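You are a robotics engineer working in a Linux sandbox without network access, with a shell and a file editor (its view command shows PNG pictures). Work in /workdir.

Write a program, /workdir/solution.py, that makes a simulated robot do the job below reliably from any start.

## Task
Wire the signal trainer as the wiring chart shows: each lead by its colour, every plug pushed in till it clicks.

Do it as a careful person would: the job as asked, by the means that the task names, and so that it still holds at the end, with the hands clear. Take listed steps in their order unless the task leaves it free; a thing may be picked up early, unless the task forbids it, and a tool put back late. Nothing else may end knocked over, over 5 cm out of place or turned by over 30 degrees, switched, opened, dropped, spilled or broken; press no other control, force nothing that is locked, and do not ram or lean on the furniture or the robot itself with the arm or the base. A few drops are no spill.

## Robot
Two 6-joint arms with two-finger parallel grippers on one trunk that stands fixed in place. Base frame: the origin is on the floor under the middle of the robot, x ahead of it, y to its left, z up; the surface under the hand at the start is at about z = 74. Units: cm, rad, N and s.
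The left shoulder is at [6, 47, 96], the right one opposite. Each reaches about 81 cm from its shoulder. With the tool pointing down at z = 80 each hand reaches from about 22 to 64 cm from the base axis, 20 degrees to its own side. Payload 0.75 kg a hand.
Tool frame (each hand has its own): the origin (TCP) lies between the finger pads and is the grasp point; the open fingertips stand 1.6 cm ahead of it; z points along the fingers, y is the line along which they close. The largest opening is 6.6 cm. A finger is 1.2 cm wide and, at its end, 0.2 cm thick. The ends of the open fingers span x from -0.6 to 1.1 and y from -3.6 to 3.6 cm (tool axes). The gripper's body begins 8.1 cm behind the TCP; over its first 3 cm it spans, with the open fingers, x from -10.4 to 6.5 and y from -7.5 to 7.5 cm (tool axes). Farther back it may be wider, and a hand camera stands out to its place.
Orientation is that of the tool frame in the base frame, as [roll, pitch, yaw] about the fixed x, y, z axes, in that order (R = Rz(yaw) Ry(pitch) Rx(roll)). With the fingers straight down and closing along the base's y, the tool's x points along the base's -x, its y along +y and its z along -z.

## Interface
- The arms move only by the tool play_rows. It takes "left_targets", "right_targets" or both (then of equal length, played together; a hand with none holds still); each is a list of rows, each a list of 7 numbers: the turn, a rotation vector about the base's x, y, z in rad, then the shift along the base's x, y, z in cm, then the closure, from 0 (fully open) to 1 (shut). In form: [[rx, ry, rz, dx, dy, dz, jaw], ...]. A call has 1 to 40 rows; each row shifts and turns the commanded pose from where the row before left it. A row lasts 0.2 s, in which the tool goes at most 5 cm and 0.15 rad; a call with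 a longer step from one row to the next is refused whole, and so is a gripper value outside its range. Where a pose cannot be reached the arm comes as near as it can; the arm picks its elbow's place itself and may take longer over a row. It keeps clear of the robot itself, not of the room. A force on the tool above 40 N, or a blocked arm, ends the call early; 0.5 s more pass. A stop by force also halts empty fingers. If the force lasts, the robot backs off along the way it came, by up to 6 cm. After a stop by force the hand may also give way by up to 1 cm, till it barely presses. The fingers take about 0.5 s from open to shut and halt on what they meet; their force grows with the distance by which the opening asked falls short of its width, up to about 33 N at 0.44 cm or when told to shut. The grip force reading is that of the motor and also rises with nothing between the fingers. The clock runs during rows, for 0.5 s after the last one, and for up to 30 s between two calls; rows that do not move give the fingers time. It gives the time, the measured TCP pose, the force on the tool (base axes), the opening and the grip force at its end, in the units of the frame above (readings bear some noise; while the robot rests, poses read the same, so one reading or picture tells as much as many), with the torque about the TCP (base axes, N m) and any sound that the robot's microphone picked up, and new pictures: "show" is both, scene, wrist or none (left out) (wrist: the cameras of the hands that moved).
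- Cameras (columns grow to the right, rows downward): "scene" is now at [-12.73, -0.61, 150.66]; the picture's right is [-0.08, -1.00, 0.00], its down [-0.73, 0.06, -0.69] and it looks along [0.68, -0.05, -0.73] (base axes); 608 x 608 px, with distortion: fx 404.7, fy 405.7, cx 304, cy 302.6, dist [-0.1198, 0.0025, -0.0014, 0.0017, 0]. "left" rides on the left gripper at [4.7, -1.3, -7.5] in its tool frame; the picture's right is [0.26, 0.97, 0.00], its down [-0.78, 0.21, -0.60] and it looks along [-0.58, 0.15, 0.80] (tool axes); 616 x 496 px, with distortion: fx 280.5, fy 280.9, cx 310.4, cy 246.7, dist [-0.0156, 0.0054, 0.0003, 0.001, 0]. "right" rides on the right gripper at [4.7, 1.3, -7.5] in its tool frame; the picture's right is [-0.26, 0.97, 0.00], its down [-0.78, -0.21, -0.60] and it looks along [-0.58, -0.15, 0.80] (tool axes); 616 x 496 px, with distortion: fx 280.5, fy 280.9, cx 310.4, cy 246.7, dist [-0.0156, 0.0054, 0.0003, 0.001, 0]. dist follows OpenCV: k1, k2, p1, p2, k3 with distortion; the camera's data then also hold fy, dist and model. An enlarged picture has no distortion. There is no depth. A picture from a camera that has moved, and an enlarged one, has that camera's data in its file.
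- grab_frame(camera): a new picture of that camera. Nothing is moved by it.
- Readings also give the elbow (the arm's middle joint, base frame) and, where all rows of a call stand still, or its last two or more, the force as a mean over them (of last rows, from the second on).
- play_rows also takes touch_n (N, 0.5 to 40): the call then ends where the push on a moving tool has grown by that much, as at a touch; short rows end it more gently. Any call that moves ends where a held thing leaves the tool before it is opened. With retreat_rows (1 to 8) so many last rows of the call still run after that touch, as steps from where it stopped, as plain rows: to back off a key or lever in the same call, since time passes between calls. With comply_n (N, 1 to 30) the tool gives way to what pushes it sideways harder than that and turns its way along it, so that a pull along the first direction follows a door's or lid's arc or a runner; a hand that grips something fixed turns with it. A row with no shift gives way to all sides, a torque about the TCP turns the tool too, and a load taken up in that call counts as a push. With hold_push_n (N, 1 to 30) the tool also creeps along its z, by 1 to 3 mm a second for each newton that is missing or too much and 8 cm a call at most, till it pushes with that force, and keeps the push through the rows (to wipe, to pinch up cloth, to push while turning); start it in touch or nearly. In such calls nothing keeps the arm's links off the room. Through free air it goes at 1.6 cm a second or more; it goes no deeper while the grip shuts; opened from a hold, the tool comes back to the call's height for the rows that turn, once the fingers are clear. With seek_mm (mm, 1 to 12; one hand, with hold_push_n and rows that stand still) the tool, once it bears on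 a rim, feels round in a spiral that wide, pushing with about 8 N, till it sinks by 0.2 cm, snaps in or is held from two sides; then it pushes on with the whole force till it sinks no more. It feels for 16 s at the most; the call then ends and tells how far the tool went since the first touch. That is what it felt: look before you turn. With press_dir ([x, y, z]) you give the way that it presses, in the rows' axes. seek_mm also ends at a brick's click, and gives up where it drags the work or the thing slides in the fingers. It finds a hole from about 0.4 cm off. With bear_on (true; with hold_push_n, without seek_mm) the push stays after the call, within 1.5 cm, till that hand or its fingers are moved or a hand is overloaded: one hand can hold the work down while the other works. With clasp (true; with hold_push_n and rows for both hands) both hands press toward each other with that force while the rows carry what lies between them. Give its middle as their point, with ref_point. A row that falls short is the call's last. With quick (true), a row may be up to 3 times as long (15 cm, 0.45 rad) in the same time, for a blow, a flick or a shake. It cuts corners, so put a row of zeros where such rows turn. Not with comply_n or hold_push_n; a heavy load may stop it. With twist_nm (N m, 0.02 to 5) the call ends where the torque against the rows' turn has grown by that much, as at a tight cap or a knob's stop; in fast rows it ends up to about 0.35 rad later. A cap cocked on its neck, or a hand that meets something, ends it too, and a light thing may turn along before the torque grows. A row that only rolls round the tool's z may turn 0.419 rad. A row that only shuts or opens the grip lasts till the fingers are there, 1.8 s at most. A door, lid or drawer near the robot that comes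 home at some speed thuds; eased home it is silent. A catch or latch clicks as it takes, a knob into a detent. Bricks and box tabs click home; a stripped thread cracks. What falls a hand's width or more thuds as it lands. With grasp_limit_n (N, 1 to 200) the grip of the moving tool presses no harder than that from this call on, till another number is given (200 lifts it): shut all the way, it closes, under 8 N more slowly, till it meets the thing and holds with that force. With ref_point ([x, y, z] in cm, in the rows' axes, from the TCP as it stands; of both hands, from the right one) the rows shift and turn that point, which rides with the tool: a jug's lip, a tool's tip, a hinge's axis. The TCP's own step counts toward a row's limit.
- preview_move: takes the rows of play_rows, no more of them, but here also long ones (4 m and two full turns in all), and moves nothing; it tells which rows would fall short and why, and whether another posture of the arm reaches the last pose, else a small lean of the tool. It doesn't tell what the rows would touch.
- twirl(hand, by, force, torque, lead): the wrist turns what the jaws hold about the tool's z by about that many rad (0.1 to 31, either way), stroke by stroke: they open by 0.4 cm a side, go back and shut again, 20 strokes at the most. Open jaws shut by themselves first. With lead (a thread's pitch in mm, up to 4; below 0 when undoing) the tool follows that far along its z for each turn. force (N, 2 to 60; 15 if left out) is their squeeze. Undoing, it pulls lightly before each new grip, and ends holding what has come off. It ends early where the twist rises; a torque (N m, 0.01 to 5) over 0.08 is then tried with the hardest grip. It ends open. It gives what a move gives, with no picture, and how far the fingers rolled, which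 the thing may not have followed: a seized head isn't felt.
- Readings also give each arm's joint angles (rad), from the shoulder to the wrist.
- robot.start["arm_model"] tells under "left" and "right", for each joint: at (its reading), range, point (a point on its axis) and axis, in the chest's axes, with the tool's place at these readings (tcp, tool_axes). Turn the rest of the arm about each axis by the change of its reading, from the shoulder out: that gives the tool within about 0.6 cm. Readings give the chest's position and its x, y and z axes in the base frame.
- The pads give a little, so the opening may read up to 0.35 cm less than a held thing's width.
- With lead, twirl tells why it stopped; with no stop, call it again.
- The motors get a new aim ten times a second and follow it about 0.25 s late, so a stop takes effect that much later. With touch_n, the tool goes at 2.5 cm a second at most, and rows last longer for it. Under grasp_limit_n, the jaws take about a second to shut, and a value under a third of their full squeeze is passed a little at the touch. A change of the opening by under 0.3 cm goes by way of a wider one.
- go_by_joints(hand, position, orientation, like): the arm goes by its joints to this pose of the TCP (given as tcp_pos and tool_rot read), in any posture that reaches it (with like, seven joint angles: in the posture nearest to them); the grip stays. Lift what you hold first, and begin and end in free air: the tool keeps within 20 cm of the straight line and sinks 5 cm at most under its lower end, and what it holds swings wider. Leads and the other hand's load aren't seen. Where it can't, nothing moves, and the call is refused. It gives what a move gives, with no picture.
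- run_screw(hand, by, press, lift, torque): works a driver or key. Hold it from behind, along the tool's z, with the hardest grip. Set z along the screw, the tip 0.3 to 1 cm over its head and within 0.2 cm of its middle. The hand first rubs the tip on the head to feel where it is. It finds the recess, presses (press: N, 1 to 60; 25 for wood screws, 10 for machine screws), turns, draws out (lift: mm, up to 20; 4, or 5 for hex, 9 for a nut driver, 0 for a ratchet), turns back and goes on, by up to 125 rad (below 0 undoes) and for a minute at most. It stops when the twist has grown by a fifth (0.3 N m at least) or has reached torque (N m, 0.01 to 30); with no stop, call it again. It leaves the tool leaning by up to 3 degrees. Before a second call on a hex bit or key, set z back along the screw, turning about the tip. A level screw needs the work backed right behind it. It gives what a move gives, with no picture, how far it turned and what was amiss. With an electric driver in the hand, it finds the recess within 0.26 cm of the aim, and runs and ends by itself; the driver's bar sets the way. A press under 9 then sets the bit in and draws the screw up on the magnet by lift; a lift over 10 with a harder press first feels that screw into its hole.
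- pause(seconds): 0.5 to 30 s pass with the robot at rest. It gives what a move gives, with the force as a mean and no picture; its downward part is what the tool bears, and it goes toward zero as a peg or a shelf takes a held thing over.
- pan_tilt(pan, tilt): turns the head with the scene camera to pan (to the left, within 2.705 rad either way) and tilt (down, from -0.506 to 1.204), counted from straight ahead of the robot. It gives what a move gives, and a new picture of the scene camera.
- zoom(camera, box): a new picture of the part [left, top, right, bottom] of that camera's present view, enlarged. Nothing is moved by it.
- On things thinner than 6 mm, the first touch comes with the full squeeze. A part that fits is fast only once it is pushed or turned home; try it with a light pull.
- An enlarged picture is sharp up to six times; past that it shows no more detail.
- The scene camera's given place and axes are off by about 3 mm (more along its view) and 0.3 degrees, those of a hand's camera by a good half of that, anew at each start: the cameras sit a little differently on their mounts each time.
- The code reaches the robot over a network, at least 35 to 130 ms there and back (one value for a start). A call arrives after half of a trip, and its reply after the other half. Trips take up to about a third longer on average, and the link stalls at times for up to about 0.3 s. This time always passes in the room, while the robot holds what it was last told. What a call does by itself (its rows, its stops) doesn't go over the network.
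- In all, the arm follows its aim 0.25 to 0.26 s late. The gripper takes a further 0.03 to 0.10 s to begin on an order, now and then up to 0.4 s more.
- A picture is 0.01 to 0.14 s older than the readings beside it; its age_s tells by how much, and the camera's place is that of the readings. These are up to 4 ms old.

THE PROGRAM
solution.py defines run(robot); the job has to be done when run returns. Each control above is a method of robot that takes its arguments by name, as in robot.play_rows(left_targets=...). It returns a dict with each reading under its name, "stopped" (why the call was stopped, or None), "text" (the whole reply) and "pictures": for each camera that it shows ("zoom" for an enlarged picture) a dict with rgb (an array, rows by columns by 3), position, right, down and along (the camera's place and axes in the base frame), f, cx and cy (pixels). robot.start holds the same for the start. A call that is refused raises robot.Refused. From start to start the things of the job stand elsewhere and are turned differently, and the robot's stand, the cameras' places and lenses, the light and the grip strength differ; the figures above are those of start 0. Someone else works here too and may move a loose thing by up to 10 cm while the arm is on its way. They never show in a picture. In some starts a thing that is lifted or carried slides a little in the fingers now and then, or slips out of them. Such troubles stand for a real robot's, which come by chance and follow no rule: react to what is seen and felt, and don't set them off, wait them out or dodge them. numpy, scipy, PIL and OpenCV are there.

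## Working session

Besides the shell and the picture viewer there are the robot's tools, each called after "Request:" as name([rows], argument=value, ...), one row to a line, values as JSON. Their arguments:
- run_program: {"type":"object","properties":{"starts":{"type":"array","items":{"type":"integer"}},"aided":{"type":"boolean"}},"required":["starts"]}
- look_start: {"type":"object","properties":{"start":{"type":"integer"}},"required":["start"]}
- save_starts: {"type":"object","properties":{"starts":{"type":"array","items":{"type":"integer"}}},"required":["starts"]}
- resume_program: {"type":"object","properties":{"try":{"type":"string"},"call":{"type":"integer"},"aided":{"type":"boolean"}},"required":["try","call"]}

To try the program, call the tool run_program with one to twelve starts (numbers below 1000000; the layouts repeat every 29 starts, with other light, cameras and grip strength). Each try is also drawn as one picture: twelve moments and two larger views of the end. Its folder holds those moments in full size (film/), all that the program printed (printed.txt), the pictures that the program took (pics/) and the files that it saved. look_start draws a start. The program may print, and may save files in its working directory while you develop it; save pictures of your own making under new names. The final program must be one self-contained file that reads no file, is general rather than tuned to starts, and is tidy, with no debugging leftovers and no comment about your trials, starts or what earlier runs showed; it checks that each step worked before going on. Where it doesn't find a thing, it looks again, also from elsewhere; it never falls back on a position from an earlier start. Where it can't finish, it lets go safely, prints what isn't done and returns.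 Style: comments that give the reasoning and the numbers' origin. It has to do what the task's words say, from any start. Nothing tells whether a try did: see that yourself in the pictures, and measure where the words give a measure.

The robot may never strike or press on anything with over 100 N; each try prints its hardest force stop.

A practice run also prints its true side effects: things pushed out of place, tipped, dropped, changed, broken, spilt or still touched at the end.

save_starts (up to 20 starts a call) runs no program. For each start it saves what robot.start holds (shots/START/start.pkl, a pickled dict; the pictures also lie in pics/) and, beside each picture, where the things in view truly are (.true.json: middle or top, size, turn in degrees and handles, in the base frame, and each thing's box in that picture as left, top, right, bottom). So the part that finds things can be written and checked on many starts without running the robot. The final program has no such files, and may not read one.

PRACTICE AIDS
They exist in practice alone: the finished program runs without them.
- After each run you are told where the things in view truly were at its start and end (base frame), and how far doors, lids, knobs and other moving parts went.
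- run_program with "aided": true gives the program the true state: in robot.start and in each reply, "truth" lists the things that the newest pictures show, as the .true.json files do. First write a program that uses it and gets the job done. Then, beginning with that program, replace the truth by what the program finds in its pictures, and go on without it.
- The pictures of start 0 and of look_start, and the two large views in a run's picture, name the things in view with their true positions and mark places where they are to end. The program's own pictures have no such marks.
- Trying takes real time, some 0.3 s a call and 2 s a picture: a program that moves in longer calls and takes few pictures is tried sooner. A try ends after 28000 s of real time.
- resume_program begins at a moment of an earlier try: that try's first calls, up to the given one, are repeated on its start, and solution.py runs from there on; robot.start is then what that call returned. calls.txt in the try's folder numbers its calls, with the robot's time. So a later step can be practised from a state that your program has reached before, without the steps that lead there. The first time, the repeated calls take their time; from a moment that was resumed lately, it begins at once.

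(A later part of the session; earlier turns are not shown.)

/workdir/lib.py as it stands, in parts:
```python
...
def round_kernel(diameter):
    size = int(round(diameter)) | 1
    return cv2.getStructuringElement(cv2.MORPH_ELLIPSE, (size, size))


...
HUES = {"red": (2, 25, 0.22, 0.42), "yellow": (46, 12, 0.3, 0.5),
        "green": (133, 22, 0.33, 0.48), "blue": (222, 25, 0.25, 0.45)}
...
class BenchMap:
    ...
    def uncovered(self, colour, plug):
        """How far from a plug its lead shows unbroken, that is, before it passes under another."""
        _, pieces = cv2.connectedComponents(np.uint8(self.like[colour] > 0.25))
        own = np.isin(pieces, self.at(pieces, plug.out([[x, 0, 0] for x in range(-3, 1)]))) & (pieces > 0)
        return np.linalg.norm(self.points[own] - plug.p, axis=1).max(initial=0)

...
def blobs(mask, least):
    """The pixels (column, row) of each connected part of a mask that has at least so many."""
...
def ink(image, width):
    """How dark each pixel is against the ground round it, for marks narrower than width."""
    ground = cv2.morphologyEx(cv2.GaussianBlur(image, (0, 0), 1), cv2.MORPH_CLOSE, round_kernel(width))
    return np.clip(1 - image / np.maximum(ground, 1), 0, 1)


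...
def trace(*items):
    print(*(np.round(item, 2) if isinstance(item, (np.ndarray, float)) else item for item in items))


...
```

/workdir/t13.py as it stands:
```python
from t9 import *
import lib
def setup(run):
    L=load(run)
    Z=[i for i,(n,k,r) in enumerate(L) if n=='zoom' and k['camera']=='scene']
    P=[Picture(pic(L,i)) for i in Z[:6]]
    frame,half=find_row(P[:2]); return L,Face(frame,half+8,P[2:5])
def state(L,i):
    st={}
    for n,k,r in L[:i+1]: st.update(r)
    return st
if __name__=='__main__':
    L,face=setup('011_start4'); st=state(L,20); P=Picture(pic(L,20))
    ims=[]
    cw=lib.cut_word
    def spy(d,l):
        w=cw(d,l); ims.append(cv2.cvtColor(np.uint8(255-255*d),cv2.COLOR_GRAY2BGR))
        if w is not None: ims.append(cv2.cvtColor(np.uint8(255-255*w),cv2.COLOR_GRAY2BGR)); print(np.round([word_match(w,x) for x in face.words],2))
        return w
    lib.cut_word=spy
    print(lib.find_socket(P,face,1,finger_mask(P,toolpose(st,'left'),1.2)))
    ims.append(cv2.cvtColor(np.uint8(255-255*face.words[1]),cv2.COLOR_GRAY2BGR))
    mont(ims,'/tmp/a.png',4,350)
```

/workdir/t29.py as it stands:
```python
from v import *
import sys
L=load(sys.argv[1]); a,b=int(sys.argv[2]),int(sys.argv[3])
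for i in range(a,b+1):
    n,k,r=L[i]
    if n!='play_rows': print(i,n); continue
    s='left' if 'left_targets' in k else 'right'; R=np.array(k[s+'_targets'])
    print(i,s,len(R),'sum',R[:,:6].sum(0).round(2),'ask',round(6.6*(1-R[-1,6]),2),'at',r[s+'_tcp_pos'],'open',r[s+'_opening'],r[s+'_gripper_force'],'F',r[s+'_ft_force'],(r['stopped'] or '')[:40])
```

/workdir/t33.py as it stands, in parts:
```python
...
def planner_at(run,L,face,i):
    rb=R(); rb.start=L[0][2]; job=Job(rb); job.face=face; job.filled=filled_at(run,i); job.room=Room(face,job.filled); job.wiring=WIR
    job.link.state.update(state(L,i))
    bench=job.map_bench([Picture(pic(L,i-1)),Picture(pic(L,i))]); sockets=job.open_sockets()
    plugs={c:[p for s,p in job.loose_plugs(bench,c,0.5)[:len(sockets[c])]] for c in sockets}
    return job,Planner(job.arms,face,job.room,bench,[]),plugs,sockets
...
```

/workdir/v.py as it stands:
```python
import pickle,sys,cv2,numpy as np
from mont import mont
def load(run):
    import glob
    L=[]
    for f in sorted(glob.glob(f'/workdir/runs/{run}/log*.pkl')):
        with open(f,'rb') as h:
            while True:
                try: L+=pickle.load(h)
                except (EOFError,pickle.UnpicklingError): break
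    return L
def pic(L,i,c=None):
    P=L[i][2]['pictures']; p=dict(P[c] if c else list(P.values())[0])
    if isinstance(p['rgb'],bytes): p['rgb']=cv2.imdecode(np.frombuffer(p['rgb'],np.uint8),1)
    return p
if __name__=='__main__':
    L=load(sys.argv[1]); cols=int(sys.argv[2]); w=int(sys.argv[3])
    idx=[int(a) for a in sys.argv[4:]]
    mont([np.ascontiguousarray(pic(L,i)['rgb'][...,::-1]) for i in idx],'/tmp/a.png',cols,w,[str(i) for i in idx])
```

View /tmp/a.png

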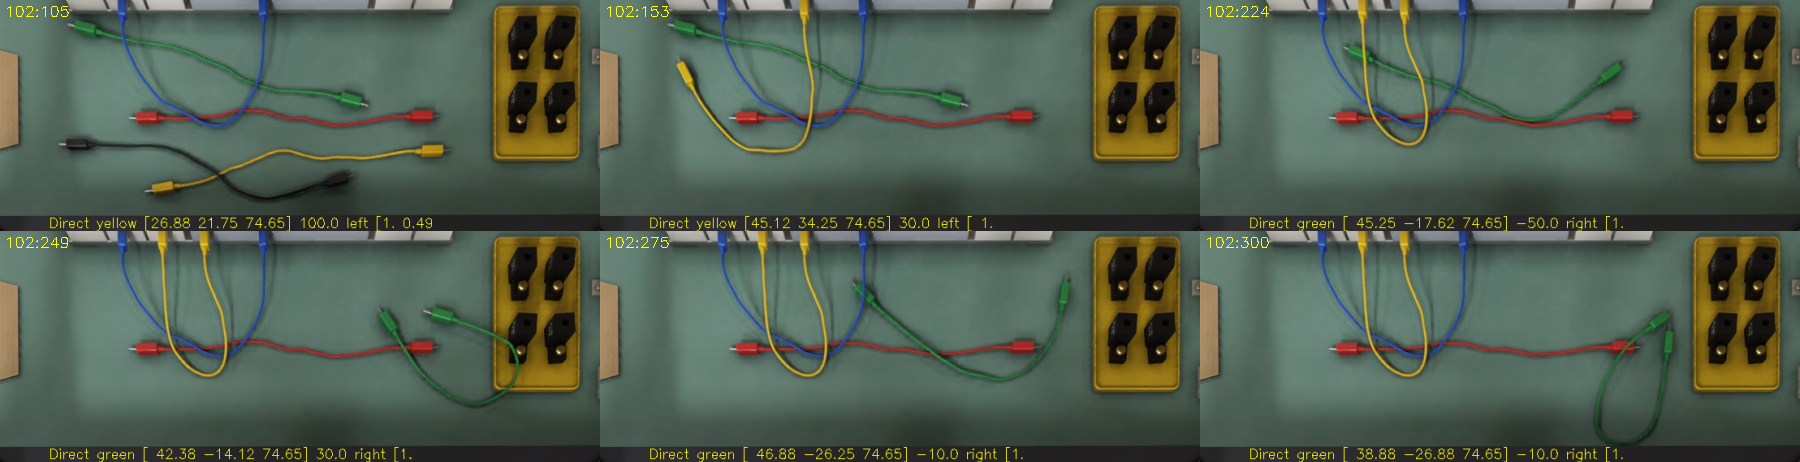

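```bash
cd /workdir && sed -n '/^\[105\]/,/^\[126\]/p' runs/020_start102/trace.txt | cut -c1-170; python3 t29.py 020_start102 119 126 | cut -c1-250
```

```text
[105]   seated 5 blue 999999999999997000
[105]   seated 1 blue 999999999999992000
[105] PLUGS red:0.95(38 -19 -90),0.94(38 24 90) yellow:0.94(33 -21 -90),0.93(27 22 100) green:0.88(41 -8 -110),0.87(52 34 80) black:0.77(28 -6 -70),0.72(34 36 90)
[105] PLAN Direct yellow [26.88 21.75 74.65] 100.0 left [1.   0.49 0.   0.   0.  ] cost 0.25 3 0.0
[105]   track [26. 27. 87.] [ 33.  26. 128.] [ 46.  42. 122.] [46.  9. 91.] [0.   0.07 0.   0.05]
[105]   travel left [27.   21.05 84.49] [-4.61]
[107]   hover fit 0.98 [25.88 22.18 74.74] [  0.2   0.  100. ] 0.92
[109]   refit [-0.1  -0.17  0.11  0.54 -1.02 -0.3 ] [ 0.7 -1.  99.7] 0.79
[111]   lower [-0.01  0.05 -0.01] [-3.   6.   3.9]
[112]   lower [-0.06  0.08 -0.03] [-3.5  5.9  4.3]
[113]   lower [ 0.04 -0.09  0.05] [ 1.1 -1.1  4.4]
[114]   lower [-0.03  0.11 -0.07] [-3.8  6.6  3.8]
[115]   lower [ 0.01  0.15 -0.04] [-1.7  3.   5.3]
[116]   lower [-0.06  0.1   0.03] [0.4 0.9 4. ]
[117]   lower [-0.05 -0.01 -0.04] [-0.4  0.9  7.4]
[118]   lower [-0.08  0.01 -0.42] [-0.7  0.7 16.8]
[120]   refit [-0.07 -0.12 -0.03 -3.89 -0.34  0.18] [-3.2 -1.4 99.9] 0.71
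[120]   grasp miss [-0.07 -0.07  0.04]
[121]   gripped 1.17
[123]   refit [-0.04  0.09  0.14 -0.88 -0.68 -0.32] [-1.  -1.6 99.5] 0.62
[124] HEARD thud, thud
[125]   travel left [48.77 16.06 84.26] [-3.5]
[127]   labels 0.9472985 0.3971526
[127]   socket [-0.98  0.55  0.01  1.35  0.65  0.43]
[129]   refit [-0.06 -0.    0.    0.57 -0.51  0.73] [0.4 0.1 1.1] 0.62
[130]   found [ 0.16 -0.08 -0.16  0.01 -0.21  0.04] tip [-2.7  -0.28  1.97]
[132]   disc [-0.03 -0.05  0.  ] 0.96 tip [-1.03  0.31  0.8 ] [-0.5 -0.4  0.3]
[134]   disc [ 0.01 -0.01  0.  ] 0.92 tip [-0.9   0.12  0.4 ] [-0.3 -0.1 -0.2]
[136]   disc [-0.03  0.    0.04] 0.79 tip [-0.33 -0.22  0.31] [-0.6 -0.2 -0.2]
[138]   ask [-0.05  0.    0.22  0.5 ] [0.04 0.09 0.1 ] [-4.4  4.5  0.9] 
[139]   ask [-0.05  0.    0.22  4.  ] [0.07 0.06 0.16] [-8.7  4.   1.4] 
[140]   ask [-0.05  0.    0.14  4.  ] [0.08 0.06 0.15] [-7.6  2.5  2.9] 
[141]   ask [-0.05  0.    0.06  4.  ] [0.08 0.04 0.16] [-5.5 -0.4  2.3] 
[142]   ask [-0.05  0.   -0.02  4.  ] [0.1  0.04 0.12] [-8.7  2.6  2.9] 
[143]   ask [-0.05  0.   -0.1   4.  ] [ 0.17 -0.    0.06] [-7.3  2.8  3. ] 
[144]   ask [-0.05  0.   -0.18  4.  ] [0.21 0.   0.06] [-6.6  1.4  2.6] 
[145]   ask [0.6  0.   0.06 3.  ] [ 0.64 -0.03  0.05] [-11.5   8.3   2.2] 
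[146]   ask [0.9  0.   0.06 3.  ] [ 0.76 -0.05  0.04] [-15.4   8.9   4.6] 
[147]   ask [1.2  0.   0.06 8.  ] [ 1.24 -0.09  0.07] [-18.3   5.4   2.9]  snap
[148]   ask [1.24 0.   0.06 0.  ] [ 1.29 -0.04  0.05] [-4.9  3.8  5. ]  snap
[150]   travel left [ 30.  42. 100.] [-3.61]
[153]   seated 5 blue 999999999999997000
[153]   seated 1 blue 999999999999992000
[153]   seated 3 yellow 999999999999996000
[153] PLUGS red:0.95(38 -19 -90),0.94(38 24 90) yellow:0.90(45 34 30) green:0.88(52 34 80),0.88(41 -8 -110) black:
[153] PLAN Direct yellow [45.12 34.25 74.65] 30.0 left [ 1.    0.49 -0.17  0.    0.  ] cost 0.45 2 -0.09
[153]   travel left [45.39 32.38 84.57] [-5.14]
[155]   hover fit 0.89 [44.04 34.61 74.56] [ 0.3  0.1 27. ] 0.98
[157]   refit [ 0.2  -0.14  0.34  0.14  0.74  0.18] [ 0.5  0.8 27.2] 0.96
[159]   lower [-0.12  0.14 -0.18] [-3.8  1.4  3.6]
[160]   lower [ 0.15 -0.09  0.25] [ 0.5 -0.2  2.7]
[161]   lower [ 0.04 -0.19 -0.03] [ 0.4 -0.2  4.5]
[162]   lower [-0.04 -0.02 -0.03] [ 1.8 -1.1  3.4]
[163]   lower [ 0.05 -0.03 -0.05] [ 2.  -0.1  3.7]
[164]   lower [ 0.11 -0.01  0.18] [-1.8  1.1  4.4]
[165]   lower [0.01 0.15 0.  ] [-1.1 -0.4  4.9]
[166]   lower [-0.05  0.21 -0.28] [-4.9  0.6 12.4]
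[168]   refit [ 0.04 -0.08  0.04 -0.12 -0.42 -0.04] [ 0.4  0.4 27.1] 0.99
[168]   grasp miss [0.12 0.   0.23]
[169]   gripped 1.18
[171]   refit [ 0.06  0.11 -0.02 -0.62  0.13  1.24] [ 8.6  0.3 28.1] 0.56
[171]   travel left [48.46 21.85 84.57] [-1.89]
[173]   travel left [49.96 22.95 84.66] [-3.64]
[175]   labels 0.8246062 0.47661188
[175]   socket [-0.92  0.43 -0.17  0.97  0.35  0.39]
[177]   refit [ 0.    0.02  0.02  0.59 -1.24  0.18] [ 6.3 -0.2  0.1] 0.62
[178]   found [0.2  0.07 0.08 0.02 0.03 0.26] tip [-3.25  0.42  1.07]
[180]   disc [-0.1  -0.05 -0.01] 0.89 tip [-0.59 -0.15  1.1 ] [ 4.5 -0.8 -0.1]
[182]   disc [-0.01 -0.02  0.05] 1.0 tip [-0.71  0.03  0.58] [ 4.7 -0.1  0.1]
[184]   disc [-0.01 -0.02 -0.01] 1.0 tip [-0.51  0.05  0.17] [5.2 0.2 0. ]
[186]   ask [-0.05  0.    0.22  0.5 ] [0.07 0.07 0.18] [-7.9  5.8  2.6] 
[187]   ask [-0.05  0.    0.22  4.  ] [0.13 0.05 0.14] [-10.    3.2  -0.2] 
[188]   ask [-0.05  0.    0.14  4.  ] [0.3  0.03 0.12] [-4.2 -2.   0.4] 
[189]   ask [0.6  0.03 0.12 3.  ] [0.7  0.03 0.12] [-12.5   6.1   1.1] 
[190]   ask [0.9  0.03 0.12 3.  ] [0.79 0.01 0.09] [-14.7   7.5   4.3] 
[191]   ask [1.2  0.03 0.12 8.  ] [ 1.31 -0.03  0.12] [-18.2   4.6   2.4]  snap
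[192]   ask [1.31 0.03 0.12 0.  ] [1.34 0.02 0.1 ] [-2.1  0.1  2.6]  snap
[194]   travel left [ 30.  42. 100.] [-3.69]
[197]   seated 5 blue 999999999999997000
[197]   seated 1 blue 999999999999992000
[197]   seated 3 yellow 999999999999996000
[197]   seated 2 yellow 999999999999998000
[197] PLUGS red:0.95(38 -19 -90),0.94(38 24 90) green:0.88(52 34 80),0.87(41 -8 -110) black:
[197] PLAN Relay green [40.88 -8.   74.65] -110.0 right [ 1.   -0.26  0.    0.    0.  ] cost 2.76 [ 44.28 -16.77  74.65] -34.2 0.0
[197]   travel right [40.88 -8.   84.7 ] [-6.25]
[199]   hover fit 0.83 [39.72 -8.24 74.45] [  -0.4   -1.2 -106. ] 0.86
[201]   refit [ 0.06  0.    0.04 -0.88  1.58  0.38] [  -1.3    0.4 -105.6] 0.94
[203]   lower [0.03 0.07 0.03] [-2.5 -2.6  2.7]
[204]   lower [ 0.02  0.01 -0.02] [-3.9 -4.7  2.4]
[205]   lower [ 0.01 -0.02 -0.04] [-5.1 -5.5  3.6]
[206]   lower [ 0.01 -0.02 -0.02] [-4.6 -5.6  3.8]
[207]   lower [-0.02 -0.03  0.02] [-5.1 -5.   4.3]
[208]   lower [-0.01 -0.01 -0.05] [-4.7 -5.2  4.6]
[209]   lower [-0.08 -0.04 -0.46] [-10.7 -10.9  13.7]
[210]   grasp miss [ 0.07 -0.03 -0.36]
[211]   gripped 1.21
[212]   travel right [ 44.28 -16.77  78.9 ] [-4.25]
[214]   lower [ 0.29 -0.07  0.22] [2.3 1.1 4.1]
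[215]   lower [ 0.07 -0.02  0.03] [-10.9  -6.6   2.4]
[216]   lower [0.09 0.05 0.05] [-10.1  -5.6   3. ]
[217]   lower [-0.2   0.01  0.01] [-1.8 -0.9  2.6]
[218]   lower [-0.08  0.08 -0.22] [-0.8 -0.6  8. ]
[221]   travel right [ 30. -42. 100.] [-4.56]
[224]   seated 5 blue 999999999999997000
[224]   seated 1 blue 999999999999992000
[224]   seated 3 yellow 999999999999996000
[224]   seated 2 yellow 999999999999997000
[224] PLUGS red:0.95(38 -19 -90),0.94(38 24 90) green:0.87(45 -18 -50),0.76(48 22 70) black:
[224] PLAN Direct green [ 45.25 -17.62  74.65] -50.0 right [1.   0.49 0.   0.   0.  ] cost 1.49 6 -0.35
[224]   track [ 49. -22.  87.] [ 43. -21. 128.] [ 37. -28. 123.] [37.  1. 95.] [0.11 0.16 0.   0.24]
[224]   travel right [ 44.79 -17.08  84.49] [-5.67]
[226]   hover fit 0.85 [ 44.   -17.91  74.02] [  0.1  -1.5 -53.3] 0.97
[228]   refit [ 0.08 -0.15  0.44 -0.98  0.56 -0.32] [ -0.9  -0.9 -53.6] 0.82
[230]   lower [-0.02  0.24  0.2 ] [-7.7 -8.   3.8]
[231]   lower [-0.06 -0.09  0.05] [-7.1 -9.2  3. ]
[232]   lower [ 0.11 -0.07 -0.05] [2.7 0.6 3.4]
[233]   lower [-0.02 -0.02  0.09] [-6.5 -9.2  2.6]
[234]   lower [ 0.11  0.02 -0.11] [2.2 2.7 3.9]
[235]   lower [0.12 0.02 0.05] [-6.1 -7.3  3.5]
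[236]   lower [-0.02 -0.13 -0.28] [-11.  -10.    8.5]
[238]   refit [ 0.02 -0.03  0.04  3.3   0.37  0.03] [  2.4  -0.5 -53.6] 0.71
[238]   grasp miss [ 0.12 -0.14 -0.15]
[239]   gripped 1.16
[241]   refit [ 0.01 -0.21  0.01  2.35  1.06  0.1 ] [  2.3   0.2 -53. ] 0.59
[242] FAULT drop at [ 45.67 -20.01 112.4 ]
[243] HEARD thud
[244] SETBACK the right hand was stopped: the held thing left the tool
[246]   travel right [ 30. -42. 100.] [-6.25]
[249]   seated 5 blue 999999999999997000
[249]   seated 1 blue 999999999999992000
[249]   seated 3 yellow 999999999999996000
[249]   seated 2 yellow 999999999999997000
[249] PLUGS red:0.94(38 24 90),0.87(38 -19 -90) green:0.92(44 -23 70),0.91(42 -14 30) black:
[249] PLAN Direct green [ 42.38 -14.12  74.65] 30.0 right [1.   0.49 0.17 0.   0.  ] cost 2.49 6 -0.35
[249]   track [ 46. -10.  88.] [ 43. -12. 128.] [ 37. -28. 123.] [37.  1. 95.] [0.   0.82 0.   0.24]
[249]   travel right [ 40.89 -12.96  84.57] [-5.02]
[251]   hover fit 0.94 [ 41.22 -14.11  74.73] [ 0.   1.3 31.8] 0.97
[253]   refit [-0.11 -0.04  0.07  2.27  2.35 -0.48] [ 2.3  3.6 31.4] 0.73
[255]   lower [-0.05  0.05 -0.01] [-5.2 -6.8  3.4]
[256]   lower [-0.07  0.12 -0.13] [2.8 2.7 3.5]
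[257]   lower [-0.07  0.1   0.02] [1.2 2.4 3.6]
[258]   lower [ 0.08 -0.15 -0.03] [2.4 2.7 3.7]
[259]   lower [-0.01  0.03  0.02] [1.  3.1 3.6]
[260]   lower [ 0.03 -0.1   0.08] [-4.9 -7.1  3.7]
[261]   lower [-0.01  0.03 -0.1 ] [1.2 2.2 2. ]
[262]   lower [-0.04 -0.03 -0.45] [-4.5 -2.  14.8]
[264]   refit [-0.02 -0.05 -0.01 -1.9  -0.08 -0.13] [ 0.4  3.6 31.2] 0.82
[264]   grasp miss [-0.02  0.05  0.02]
[265]   gripped 1.18
[267]   refit [ 0.   -0.29 -0.04  1.45 -0.87 -0.42] [-8.4  2.5 31.3] 0.59
[268] FAULT drop at [45.3  -9.72 96.06]
[269] HEARD thud
[270] SETBACK the right hand was stopped: the held thing left the tool
[272]   travel right [ 30. -42. 100.] [-6.25]
[275]   seated 5 blue 999999999999997000
[275]   seated 1 blue 999999999999992000
[275]   seated 3 yellow 999999999999996000
[275]   seated 2 yellow 999999999999998000
[275] PLUGS red:0.93(38 24 90),0.93(38 -20 -90) green:0.91(47 -26 -10),0.77(47 6 50) black:
[275] PLAN Direct green [ 46.88 -26.25  74.65] -10.0 right [1.   0.49 0.17 0.   0.  ] cost 1.86 6 -0.35
[275]   track [ 52. -25.  88.] [ 43. -27. 128.] [ 37. -28. 123.] [37.  1. 95.] [0.   0.04 0.   0.24]
[275]   travel right [ 46.48 -24.4   84.57] [-6.25]
[277]   hover fit 0.9 [ 45.68 -26.35  74.26] [-1.2 -1.3 -8.1] 1.0
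[279]   refit [-0.05 -0.1   0.36  1.01  0.12 -0.12] [-0.2 -1.2 -8.2] 0.82
[281]   lower [-0.03  0.01  0.03] [0.7 1.8 3. ]
[282]   lower [ 0.   -0.01 -0.04] [2.3 1.8 3.6]
[283]   lower [0.03 0.1  0.13] [-1.8 -1.7  2.6]
[284]   lower [-0.05 -0.04  0.03] [-0.5 -0.4  3.9]
[285]   lower [-0.03 -0.07 -0.08] [1.1 2.1 3.4]
[286]   lower [0.05 0.   0.06] [-0.8 -0.2  3.7]
[287]   lower [-0.01 -0.12 -0.14] [-10.2  -5.    9.9]
[289]   refit [-0.02 -0.05  0.02  0.37 -3.3   0.28] [ 0.1 -4.5 -7.9] 0.83
[289]   grasp miss [-0.12 -0.19 -0.06]
[290]   gripped 1.18
[292]   refit [ 0.01 -0.27 -0.06  2.1   3.5   0.38] [-7.5 -1.  -8. ] 0.64
[293] FAULT drop at [ 45.82 -25.69 118.21]
[294] HEARD thud
[295] SETBACK the right hand was stopped: the held thing left the tool
[297]   travel right [ 30. -42. 100.] [-6.25]
[300]   seated 5 blue 999999999999997000
[300]   seated 1 blue 999999999999992000
[300]   seated 3 yellow 999999999999996000
[300]   seated 2 yellow 999999999999997000
[300] PLUGS red:0.93(38 24 90),0.82(38 -20 -90) green:0.87(39 -27 -10),0.83(42 -25 -60) black:
[300] PLAN Direct green [ 38.88 -26.88  74.65] -10.0 right [1.   0.49 0.17 0.   0.  ] cost 2.05 6 -0.35
[300]   track [ 44. -26.  88.] [ 42. -28. 128.] [ 37. -28. 123.] [37.  1. 95.] [0.   0.05 0.   0.24]
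[300]   travel right [ 38.48 -25.03  84.57] [-5.32]
[302]   hover fit 0.85 [ 37.82 -27.1   73.54] [-1.9 -0.4 -5.3] 1.0
[304]   refit [-0.05 -0.09  1.03  0.06  1.84 -0.3 ] [-1.9  1.5 -5.7] 0.91
[306]   lower [ 0.    0.06 -0.17] [0.5 2.3 3.3]
[307]   lower [0.02 0.07 0.04] [-0.3  0.7  3.3]
[308]   lower [-0.02  0.01 -0.07] [0.1 2.2 3.5]
[309]   lower [-0.06 -0.06  0.01] [0.1 1.4 4.4]
[310]   lower [ 0.01 -0.08 -0.03] [0.5 3.7 4.4]
[311]   lower [-0.02 -0.02  0.  ] [0.9 3.  3.5]
[312]   lower [-0.06 -0.05 -0.15] [-0.4  3.2  6.5]
[313]   lower [-0.07 -0.13 -0.5 ] [-7.3 -4.7 20.8]
[315]   refit [ 0.02 -0.04  0.01  0.51 -0.59  0.06] [-1.3  0.9 -5.6] 0.87
[315]   grasp miss [ 0.1   0.09 -0.08]
[316]   gripped 1.17
[318]   refit [-0.04 -0.26  0.01  1.79 -1.23  0.73] [-7.8 -0.1 -5. ] 0.58
[320]   travel right [48.69 -2.86 83.89] [-3.49]
[322]   labels 0.9277233 0.64895105
[322]   socket [-0.99 -0.36  0.25  0.86 -0.22 -0.59]
[324]   refit [ 0.03 -0.01  0.08  0.48 -0.23 -0.07] [23.1 -0.3 -0.1] 0.59
[325]   found [ 0.04 -0.03 -0.31  0.   -0.16  0.1 ] tip [-2.43  0.35  1.63]
[327]   disc [-0.01  0.02  0.03] 0.99 tip [-1.24 -0.39  0.59] [22.4 -0.1 -0.4]
[329]   disc [-0.   -0.02  0.01] 0.94 tip [-0.73  0.1   0.46] [22.6 -0.3 -0.3]
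[331]   disc [-0.01 -0.01  0.01] 0.92 tip [-0.48 -0.02  0.35] [22.2 -0.   0.4]
[333]   ask [-0.05  0.    0.22  0.5 ] [ 0.11 -0.12  0.08] [-8.3 -8.9  1.8] 
[334]   ask [-0.05  0.    0.22  4.  ] [ 0.15 -0.11  0.14] [-13.   -8.6   1. ] 
[335]   ask [-0.05  0.    0.14  4.  ] [ 0.16 -0.1   0.13] [-12.   -9.1   2. ] 
[336]   ask [-0.05  0.    0.06  4.  ] [ 0.17 -0.09  0.13] [-7.7 -3.3  1.5] 
[337]   ask [-0.05  0.   -0.02  4.  ] [ 0.2  -0.09  0.13] [-7.5 -3.6  0.8] 
[338]   ask [ 0.6  -0.09  0.13  3.  ] [ 0.45 -0.05  0.1 ] [-16.4 -13.1   2.5] 
[339]   ask [ 0.9  -0.09  0.13  3.  ] [ 0.73 -0.07  0.1 ] [-16.6 -14.3   3.4] 
[340]   ask [ 1.2  -0.09  0.13  8.  ] [ 0.98 -0.06  0.1 ] [-17.8  -7.1   1.8] 
[341]   ask [ 1.25 -0.09  0.13 12.  ] [ 1.36 -0.07  0.1 ] [-26.8 -11.2   1.7]  snap
[342]   ask [ 1.36 -0.09  0.13  0.  ] [ 1.35 -0.04  0.08] [4.8 7.6 3.8]  snap
[344]   travel right [ 30. -42. 100.] [-3.39]
[347]   seated 5 blue 999999999999997000
[347]   seated 1 blue 999999999999992000
[347]   seated 3 yellow 999999999999996000
[347]   seated 2 yellow 999999999999998000
[347]   seated 6 green 999999999999991000
[347] PLUGS red:0.92(38 24 90),0.92(38 -20 -90) green:0.82(34 -25 -60) black:
[347] PLAN Direct green [ 33.75 -24.62  74.65] -60.0 right [1.   0.49 0.   0.   0.  ] cost 0.13 10 0.09
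[347]   travel right [ 33.4  -24.01  84.49] [-5.16]
[349]   hover fit 0.86 [ 32.63 -24.94  74.06] [  0.   -2.  -54.4] 1.0
[351]   refit [ 0.05 -0.14  0.46 -0.32  2.98 -0.62] [ -0.3   1.  -55.1] 0.86
[353]   lower [0.28 0.03 0.14] [1.  0.3 4.1]
[354]   lower [-0.05  0.03 -0.02] [-4.7 -6.   4. ]
[355]   lower [ 0.01 -0.04 -0.02] [2.6 2.5 3.5]
[356]   lower [0.11 0.1  0.05] [-0.8 -2.   2.8]
[357]   lower [0.05 0.06 0.03] [-3.9 -5.6  4.6]
[358]   lower [-0.03 -0.02 -0.  ] [-3.5 -5.5  5. ]
[359]   lower [-0.12 -0.11 -0.2 ] [-7.7 -8.4 13.2]
[361]   refit [ 0.05  0.    0.    2.09 -1.8   0.01] [  1.8  -0.8 -55.1] 0.72
[361]   grasp miss [ 0.04 -0.12 -0.16]
[362]   gripped 1.18
[364]   refit [-0.02 -0.22 -0.02  1.43  1.95 -0.82] [  2.    1.5 -55.9] 0.62
[364]   travel right [ 48.74 -21.73  84.67] [-3.19]
[366]   labels 0.92767227 0.45134112
[366]   socket [-1.14 -0.13  0.09  0.86 -0.28 -0.34]
[368]   refit [-0.06 -0.06 -0.01  0.7  -1.97  0.12] [-2.3 -1.6  0.2] 0.59
[369]   found [-0.   -0.1  -0.19  0.    0.04  0.05] tip [-2.8  -0.02  1.2 ]
[371]   disc [-0.01  0.03  0.01] 1.0 tip [-0.87  0.12  1.17] [-2.3 -1.   0.2]
[373]   disc [-0.   -0.04  0.02] 1.0 tip [-0.71  0.03  0.46] [-3.   0.1 -0.1]
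[375]   disc [-0.03 -0.01  0.01] 0.91 tip [-0.29 -0.02  0.27] [-2.8  0.2 -0.1]
[377]   ask [-0.05  0.    0.22  0.5 ] [0.01 0.07 0.23] [-5.8 -3.7  2.3] 
[378]   ask [-0.05  0.    0.22  4.  ] [0.1  0.03 0.22] [-5.9  1.5  1.4] 
[379]   ask [-0.05  0.    0.14  4.  ] [0.11 0.02 0.19] [-8.1 -2.5  1.8] 
[380]   ask [-0.05  0.    0.06  4.  ] [0.11 0.01 0.18] [-5.7 -0.7  1.2] 
[381]   ask [-0.05  0.   -0.02  4.  ] [0.12 0.   0.17] [-7.7 -2.7  2.8] 
[382]   ask [-0.05  0.   -0.1   4.  ] [ 0.17 -0.03  0.09] [-7.9 -3.1  2.5] 
[383]   ask [-0.05  0.   -0.18  4.  ] [ 0.21 -0.03  0.08] [-6.3 -1.2  1.9] 
[384]   ask [ 0.6  -0.03  0.08  3.  ] [0.53 0.01 0.07] [-12.1  -6.7   2.3] 
[385]   ask [ 0.9  -0.03  0.08  3.  ] [ 0.74 -0.02  0.07] [-13.8  -6.6   2.1] 
[386]   ask [ 1.2  -0.03  0.08  8.  ] [1.35 0.01 0.08] [-19.6  -6.    3. ]  snap
[387]   ask [ 1.35 -0.03  0.08  0.  ] [ 1.35 -0.    0.08] [-2.9 -2.2  1.9]  snap
[389]   travel right [ 30. -42. 100.] [-3.83]
[392]   seated 5 blue 999999999999997000
[392]   seated 1 blue 999999999999992000
[392]   seated 3 yellow 999999999999996000
[392]   seated 2 yellow 999999999999998000
[392]   seated 6 green 999999999999990000
[392]   seated 10 green 999999999999990000
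[392] PLUGS red:0.93(38 24 90),0.83(38 -20 -90) black:
[392] PLAN Direct red [38.12 24.38 74.65] 90.0 left [1.   0.49 0.   0.   0.  ] cost 0.88 4 0.09
[392]   track [38. 30. 87.] [ 37.  28. 128.] [ 38.  40. 123.] [38. 10. 94.] [0.   0.06 0.   0.  ]
[392]   travel left [38.12 23.67 84.49] [-6.25]
[394]   hover fit 0.93 [37.01 24.57 74.68] [ 0.9  0.2 90.4] 0.91
[396]   refit [-0.03 -0.13  0.17  0.55 -1.3  -0.03] [ 1.5 -1.1 90.3] 0.92
[398]   lower [-0.07  0.21 -0.04] [-2.9  2.   3.4]
[399]   lower [-0.06  0.1  -0.06] [-1.3  0.1  3.6]
[400]   lower [-0.1  -0.15  0.02] [-4.2  5.3  3. ]
[401]   lower [ 0.08  0.03 -0.11] [-0.7  1.1  3.8]
[402]   lower [-0.01 -0.04  0.16] [ 0.  -1.1  2.9]
[403]   lower [-0.06  0.01 -0.08] [-0.6 -0.6  4.6]
[404]   lower [ 0.07 -0.06 -0.04] [-2.4  3.   4.9]
[405]   lower [ 0.03 -0.03 -0.43] [-6.5  3.7 14.5]
[407]   refit [-0.05 -0.07  0.07 -1.02  0.75 -0.44] [ 0.5 -0.3 89.9] 0.59
[407]   grasp miss [-0.07 -0.11  0.14]
[408]   gripped 1.2
[410]   refit [ 0.05  0.11  0.14 -0.59 -0.62 -0.93] [-0.5 -1.  89. ] 0.58
[411] FAULT slide [-0.2   0.   -0.21  0.   -0.18  0.  ]
[412]   travel left [49.05 12.07 84.3 ] [-3.51]
[414]   labels 0.959533 0.6346749
[414]   socket [-1.06  0.37 -0.17  0.73  0.98  0.01]
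[416]   refit [ 0.21 -0.01  0.16  0.53  9.17  0.77] [-4.8 10.3 -0.6] 0.62
[417]   found [ 0.13 -0.   -0.06  0.01 -0.18  0.07] tip [-2.48 -0.37  1.14]
[419]   disc [0.11 0.13 0.02] 0.96 tip [-1.41  0.52  0.19] [-4.5  1.  -0.1]
[421]   disc [-0.03 -0.    0.01] 0.85 tip [-0.6  -0.21  0.92] [-5.6 -0.7  0. ]
[423]   disc [ 0.01 -0.01 -0.01] 0.82 tip [-0.35  0.18  0.37] [-5.3 -0.5 -0. ]
[425]   ask [-0.05  0.    0.22  0.5 ] [ 0.02 -0.02  0.19] [-8.4  7.5  2. ] 
[426]   ask [-0.05  0.    0.22  4.  ] [ 0.06 -0.02  0.17] [-11.1   5.1  -0.2] 
[427]   ask [-0.05  0.    0.14  4.  ] [ 0.06 -0.02  0.17] [-10.3   6.    1.6] 
[428]   ask [-0.05  0.    0.06  4.  ] [ 0.07 -0.    0.15] [-10.5   6.4   3.1] 
[429]   ask [-0.05  0.   -0.02  4.  ] [ 0.07 -0.01  0.16] [-10.3   5.7   3.4] 
[430]   ask [-0.05  0.   -0.1   4.  ] [0.12 0.01 0.1 ] [-9.7  5.4  4. ] 
[431]   ask [-0.05  0.   -0.18  4.  ] [ 0.27 -0.04  0.05] [-8.8  3.4  3. ] 
[432]   ask [ 0.6  -0.04  0.05  3.  ] [ 0.66 -0.04  0.06] [-12.3   8.9   2.9] 
[433]   ask [ 0.9  -0.04  0.05  3.  ] [ 0.76 -0.05  0.05] [-15.   11.2   4.3] 
[434]   ask [ 1.2  -0.04  0.05  8.  ] [ 1.27 -0.07  0.06] [-16.9   6.6   3. ]  snap
[435]   ask [ 1.27 -0.04  0.05  0.  ] [ 1.33 -0.05  0.04] [-9.7  8.1  4.6]  snap
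[437]   travel left [ 30.  42. 100.] [-3.53]
[440]   seated 5 blue 999999999999997000
[440]   seated 1 blue 999999999999992000
[440]   seated 3 yellow 999999999999996000
[440]   seated 2 yellow 999999999999998000
[440]   seated 6 green 999999999999990000
[440]   seated 10 green 999999999999990000
[440]   seated 4 red 999999999999997000
[440] PLUGS red:0.94(33 29 50) black:0.37(44 -56 -80)
[440] PLAN Direct red [32.75 28.62 74.65] 50.0 left [1.   0.49 0.   0.   0.  ] cost 0.75 0 -0.26
[440]   travel left [32.29 28.08 84.49] [-3.98]
[442]   hover fit 0.96 [31.91 29.09 74.76] [-0.2 -0.5 49.8] 0.95
[444]   refit [ 0.07 -0.17  0.1   1.21  0.41  0.07] [ 1.  -0.1 49.9] 0.89
[446]   lower [-0.05  0.06 -0.13] [-4.2  3.9  4.5]
[447]   lower [ 0.11  0.01 -0.02] [-0.6 -1.6  3.8]
[448]   lower [-0.06 -0.02  0.07] [-4.4  3.8  4.4]
[449]   lower [ 0.03 -0.03 -0.05] [ 0.9 -2.   3.9]
[450]   lower [-0.03  0.08 -0.03] [-3.6  4.7  4.4]
[451]   lower [ 0.04 -0.    0.1 ] [ 0.1 -0.7  3.7]
[452]   lower [ 0.02 -0.02 -0.04] [-7.1  7.9 11.4]
[454]   refit [-0.02 -0.09  0.06  0.61 -0.9   0.01] [ 1.6 -1.  49.9] 0.64
[454]   grasp miss [-0.01 -0.07  0.07]
[455]   gripped 1.21
[457]   refit [ 0.02  0.13  0.04 -0.76  0.08  0.5 ] [-1.6 -0.9 50.7] 0.53
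[457]   travel left [48.59 33.13 84.46] [-1.96]
[459]   labels 0.68317723 0.30587453
[459]   socket [-0.85  0.34 -0.16  0.89  0.92  0.43]
[461]   refit [-0.02 -0.04 -0.02  0.59 -1.24  0.69] [15.7 -0.1  1.1] 0.55
[462]   found [ 0.08  0.01  0.2  -0.   -0.54  0.23] tip [-2.77 -0.1   1.17]
[464]   disc [-0.07 -0.07 -0.  ] 1.0 tip [-0.95 -0.05  0.75] [14.7 -0.4 -0.1]
[466]   disc [0.02 0.01 0.02] 1.0 tip [-0.74 -0.11  0.46] [14.7 -0.4  0. ]
[468]   disc [-0.01 -0.    0.  ] 0.91 tip [-0.4  -0.13  0.3 ] [14.7  0.  -0.2]
[470]   ask [-0.05  0.    0.22  0.5 ] [-0.02 -0.06  0.23] [-8.9  4.3  2.2] 
[471]   ask [-0.05  0.    0.22  4.  ] [0.09 0.01 0.15] [-9.6  2.3  1.9] 
[472]   ask [-0.05  0.    0.14  4.  ] [0.1  0.02 0.15] [-9.9  1.9  1.3] 
[473]   ask [-0.05  0.    0.06  4.  ] [0.12 0.02 0.13] [-9.3  1.3  3. ] 
[474]   ask [-0.05  0.   -0.02  4.  ] [0.28 0.02 0.11] [-7.7  1.9  4.5] 
[475]   ask [0.6  0.02 0.11 3.  ] [0.62 0.01 0.1 ] [-10.5   2.1   3.8] 
[476]   ask [0.9  0.02 0.11 3.  ] [0.82 0.01 0.06] [-17.4   4.4   6.2] 
[477]   ask [1.2  0.02 0.11 8.  ] [ 1.34 -0.04  0.07] [-17.4   1.6   5.1]  snap
[478]   ask [1.34 0.02 0.11 0.  ] [ 1.34 -0.02  0.07] [-3.9  0.3  5. ]  snap
[480]   travel left [ 30.  42. 100.] [-3.48]
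[483]   seated 5 blue 999999999999997000
[483]   seated 1 blue 999999999999991000
[483]   seated 3 yellow 999999999999996000
[483]   seated 2 yellow 999999999999997000
[483]   seated 6 green 999999999999991000
[483]   seated 10 green 999999999999990000
[483]   seated 4 red 999999999999997000
[483]   seated 0 red 999999999999996000
[483] PLUGS black:
[483]   travel left [42.21 28.17 90.55] [-6.25]
[485]   travel left [42.21  8.17 90.55] [-2.23]
[487]   travel left [27.79  7.83 90.55] [-2.29]
[489]   travel left [27.79 27.83 90.55] [-4.73]
[491]   travel left [ 30.  42. 100.] [-6.25]
[492]   travel right [ 42.21 -28.17  90.55] [-6.25]
[494]   travel right [42.21 -8.17 90.55] [-2.23]
[496]   travel right [27.79 -7.83 90.55] [-2.35]
[498]   travel right [ 27.79 -27.83  90.55] [-4.68]
[500]   travel right [ 30. -42. 100.] [-6.25]
119 left 1 sum [0.  0.  0.  0.  0.  0.8] ask 2.4 at [26.24, 21.4, 75.59] open 2.39 0.1 F [3.6, -5.4, 1.8] 
120 zoom
121 left 1 sum [0. 0. 0. 0. 0. 0.] ask 0.0 at [26.03, 21.39, 75.58] open 1.17 32.9 F [1.8, -6.1, 1.7] 
122 left 3 sum [-0.02 -0.01  0.    0.27 -0.49  3.91] ask 0.0 at [26.17, 21.22, 79.02] open 1.17 32.7 F [2.4, -4.1, -7.5] 
123 zoom
124 left 40 sum [ 0.31 -0.59 -1.39 18.78 19.7  42.5 ] ask 0.0 at [45.47, 40.4, 122.17] open 1.17 32.8 F [-0.7, -0.2, 2.0] 
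125 left 25 sum [ -0.04   0.25  -0.28   0.77 -32.46 -32.03] ask 0.0 at [46.12, 8.56, 89.5] open 1.17 33.1 F [-6.1, 8.8, 1.7] 
126 left 6 sum [-0.01  0.25  0.02  2.53  8.03 -5.62] ask 0.0 at [48.45, 16.28, 83.99] open 1.17 32.7 F [2.6, -3.1, 0.4] 
```

```bash
cd /workdir && cat > t43.py <<'E'
from t33 import *
ims=[]
for arg in sys.argv[1:]:
    run,i=arg.split(':'); i=int(i); L,face=setup(run)
    job,pl,plugs,sockets=planner_at(run,L,face,i); b=pl.bench
    print(arg,{c:[round(b.uncovered(c,p)) for p in plugs[c]] for c in plugs})
    im=np.zeros(b.rgb.shape,np.uint8)
    im[np.maximum(b.like['black'],b.dark_lines)>0.25]=(120,120,120); im[b.like['black']>0.25]=255
    for c,v in dict(red=(0,0,255),blue=(255,80,0),green=(0,200,0),yellow=(0,220,220)).items(): im[b.like[c]>0.25]=v
    ims.append(np.ascontiguousarray(im.transpose(1,0,2)[::-1,::-1][20:,80:-80]))
cv2.imwrite('/tmp/a.png',np.vstack([np.hstack(ims[k:k+2]) for k in range(0,len(ims),2)]))
E
python3 t43.py 020_start102:105 019_start84:11 019_start65:11 019_start62:11 019_start58:11 019_start79:11
```

```text
020_start102:105 {'red': [28, 7], 'yellow': [45, 45], 'green': [15, 6], 'black': [45, 45]}
019_start84:11 {'red': [45, 45], 'blue': [46, 46], 'yellow': [21, 23], 'green': [22, 20], 'black': [47, 5]}
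019_start65:11 {'red': [22, 21], 'blue': [46, 46], 'yellow': [46, 46], 'green': [46, 46], 'black': [30, 32]}
019_start62:11 {'red': [9, 33], 'blue': [45, 45], 'yellow': [45, 45], 'green': [20, 22], 'black': [10, 34]}
019_start58:11 {'red': [45, 46], 'blue': [43, 44], 'yellow': [45, 45], 'green': [15, 27], 'black': [46, 45]}
019_start79:11 {'red': [20, 23], 'blue': [46, 45], 'yellow': [46, 46], 'green': [45, 45], 'black': [47, 45]}
```

View /tmp/a.png

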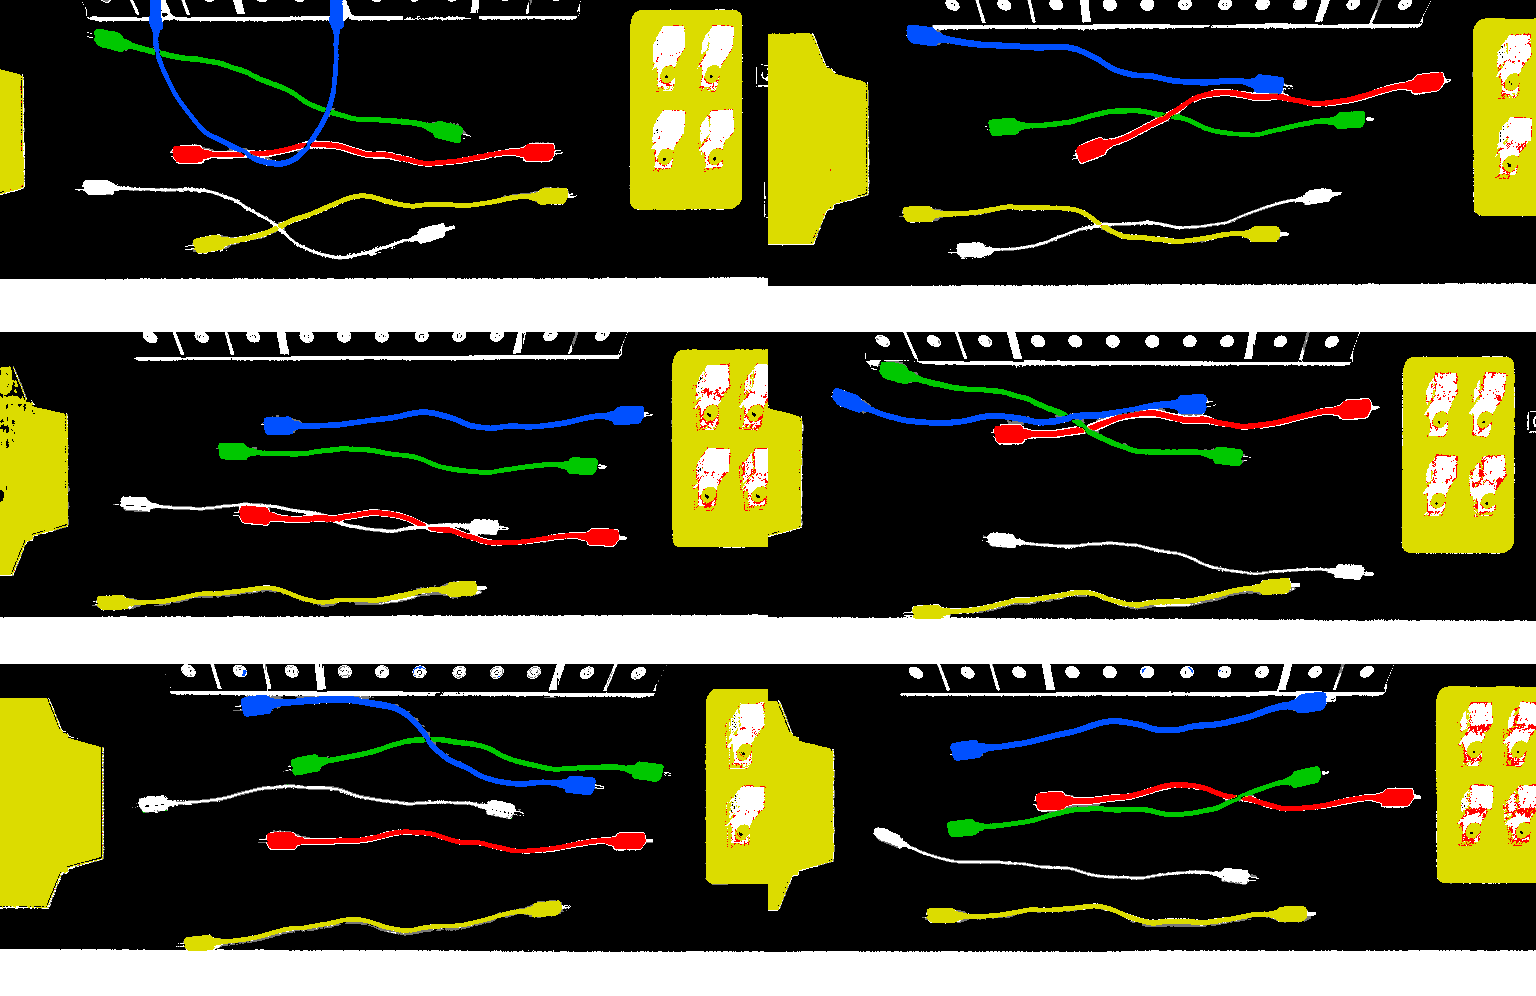

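```bash
cd /workdir && cat > t44.py <<'E'
# cache first bench maps of all runs
from t33 import *
import glob,pickle
out={}
for r in sorted(glob.glob('runs/01[789]_*')+glob.glob('runs/020_*')):
    run=r[5:]
    try: L,face=setup(run)
    except Exception as e: continue
    i=next(int(re.match(r'\[(\d+)',l)[1]) for l in open(f'runs/{run}/trace.txt') if 'PLAN' in l)
    job,pl,plugs,sockets=planner_at(run,L,face,i); b=pl.bench
    out[run]=(np.uint8(b.rgb),b.known,{c:np.uint8(l*255) for c,l in b.like.items()},b.low,b.eye,{c:[(p.p,p.R) for p in plugs[c]] for c in plugs})
pickle.dump(out,open('/tmp/maps.pkl','wb'))
print(len(out))
E
python3 t44.py; cat > t45.py <<'E'
from lib import *
import pickle
M=pickle.load(open('/tmp/maps.pkl','rb')); ims=[]
for run,(rgb,known,like,low,eye,plugs) in M.items():
    m={c:np.uint8(like[c]>128) for c in like}
    dl=ink(np.float32(rgb).max(-1),7)
    m['black']=np.uint8((like['black']>100)&(dl>0.3))
    for c in m: m[c][:150]=0; m[c][-130:]=0; m[c][:,:40]=0; m[c][:,290:]=0
    for a,b in itertools.combinations(m,2):
        both=cv2.dilate(m[a],round_kernel(3))&cv2.dilate(m[b],round_kernel(3))
        for px in blobs(cv2.dilate(both,round_kernel(9)),130):
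            x,y=px.mean(0).astype(int)
            im=np.ascontiguousarray(cv2.resize(np.pad(rgb,((30,30),(30,30),(0,0)))[y+6:y+54,x+14:x+46].transpose(1,0,2)[::-1,::-1,::-1],None,fx=3.4,fy=3.4,interpolation=cv2.INTER_CUBIC))
            im=np.uint8(np.clip(im*1.3,0,255)); cv2.putText(im,run[9:],(2,12),0,0.4,(255,255,255),1); ims.append(im)
print(len(ims)); ims=ims[:70]; ims+=[ims[0]*0]*(-len(ims)%10)
cv2.imwrite('/tmp/a.png',np.vstack([np.hstack(ims[k:k+10]) for k in range(0,len(ims),10)]))
E
python3 t45.py
```

```text
37
589
```

```bash
cd /workdir && cat > t45.py <<'E'
from lib import *
import pickle
M=pickle.load(open('/tmp/maps.pkl','rb')); ims=[]; seen=set()
for run,(rgb,known,like,low,eye,plugs) in M.items():
    lay=int(run[9:])%29
    m={c:np.uint8(like[c]>128) for c in like}
    m['black']=np.uint8((rgb.max(-1)<0.5*np.median(rgb[...,1]))&known&(np.max([like[c] for c in HUES],0)<60))
    for c in m: m[c][:150]=0; m[c][-130:]=0; m[c][:,:40]=0; m[c][:,290:]=0; m[c]=cv2.morphologyEx(m[c],cv2.MORPH_OPEN,np.ones((2,2)))
    for a,b in itertools.combinations(m,2):
        both=cv2.dilate(m[a],round_kernel(3))&cv2.dilate(m[b],round_kernel(3))
        if both.sum()<8: continue
        px=max(blobs(cv2.dilate(both,round_kernel(9)),1),key=len)
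        if 1:
            x,y=px.mean(0).astype(int)
            im=np.ascontiguousarray(cv2.resize(np.pad(rgb,((30,30),(30,30),(0,0)))[y+6:y+54,x+14:x+46].transpose(1,0,2)[::-1,::-1,::-1],None,fx=3.2,fy=3.2,interpolation=cv2.INTER_CUBIC))
            im=np.uint8(np.clip(im*1.3,0,255)); cv2.putText(im,f'{run[9:]} {a[:3]}{b[:3]}',(2,12),0,0.4,(255,255,255),1); ims.append(im)
print(len(ims)); ims=ims[:80]; ims+=[ims[0]*0]*(-len(ims)%10)
cv2.imwrite('/tmp/a.png',np.vstack([np.hstack(ims[k:k+10]) for k in range(0,len(ims),10)]))
E
python3 t45.py
```

```text
113
```

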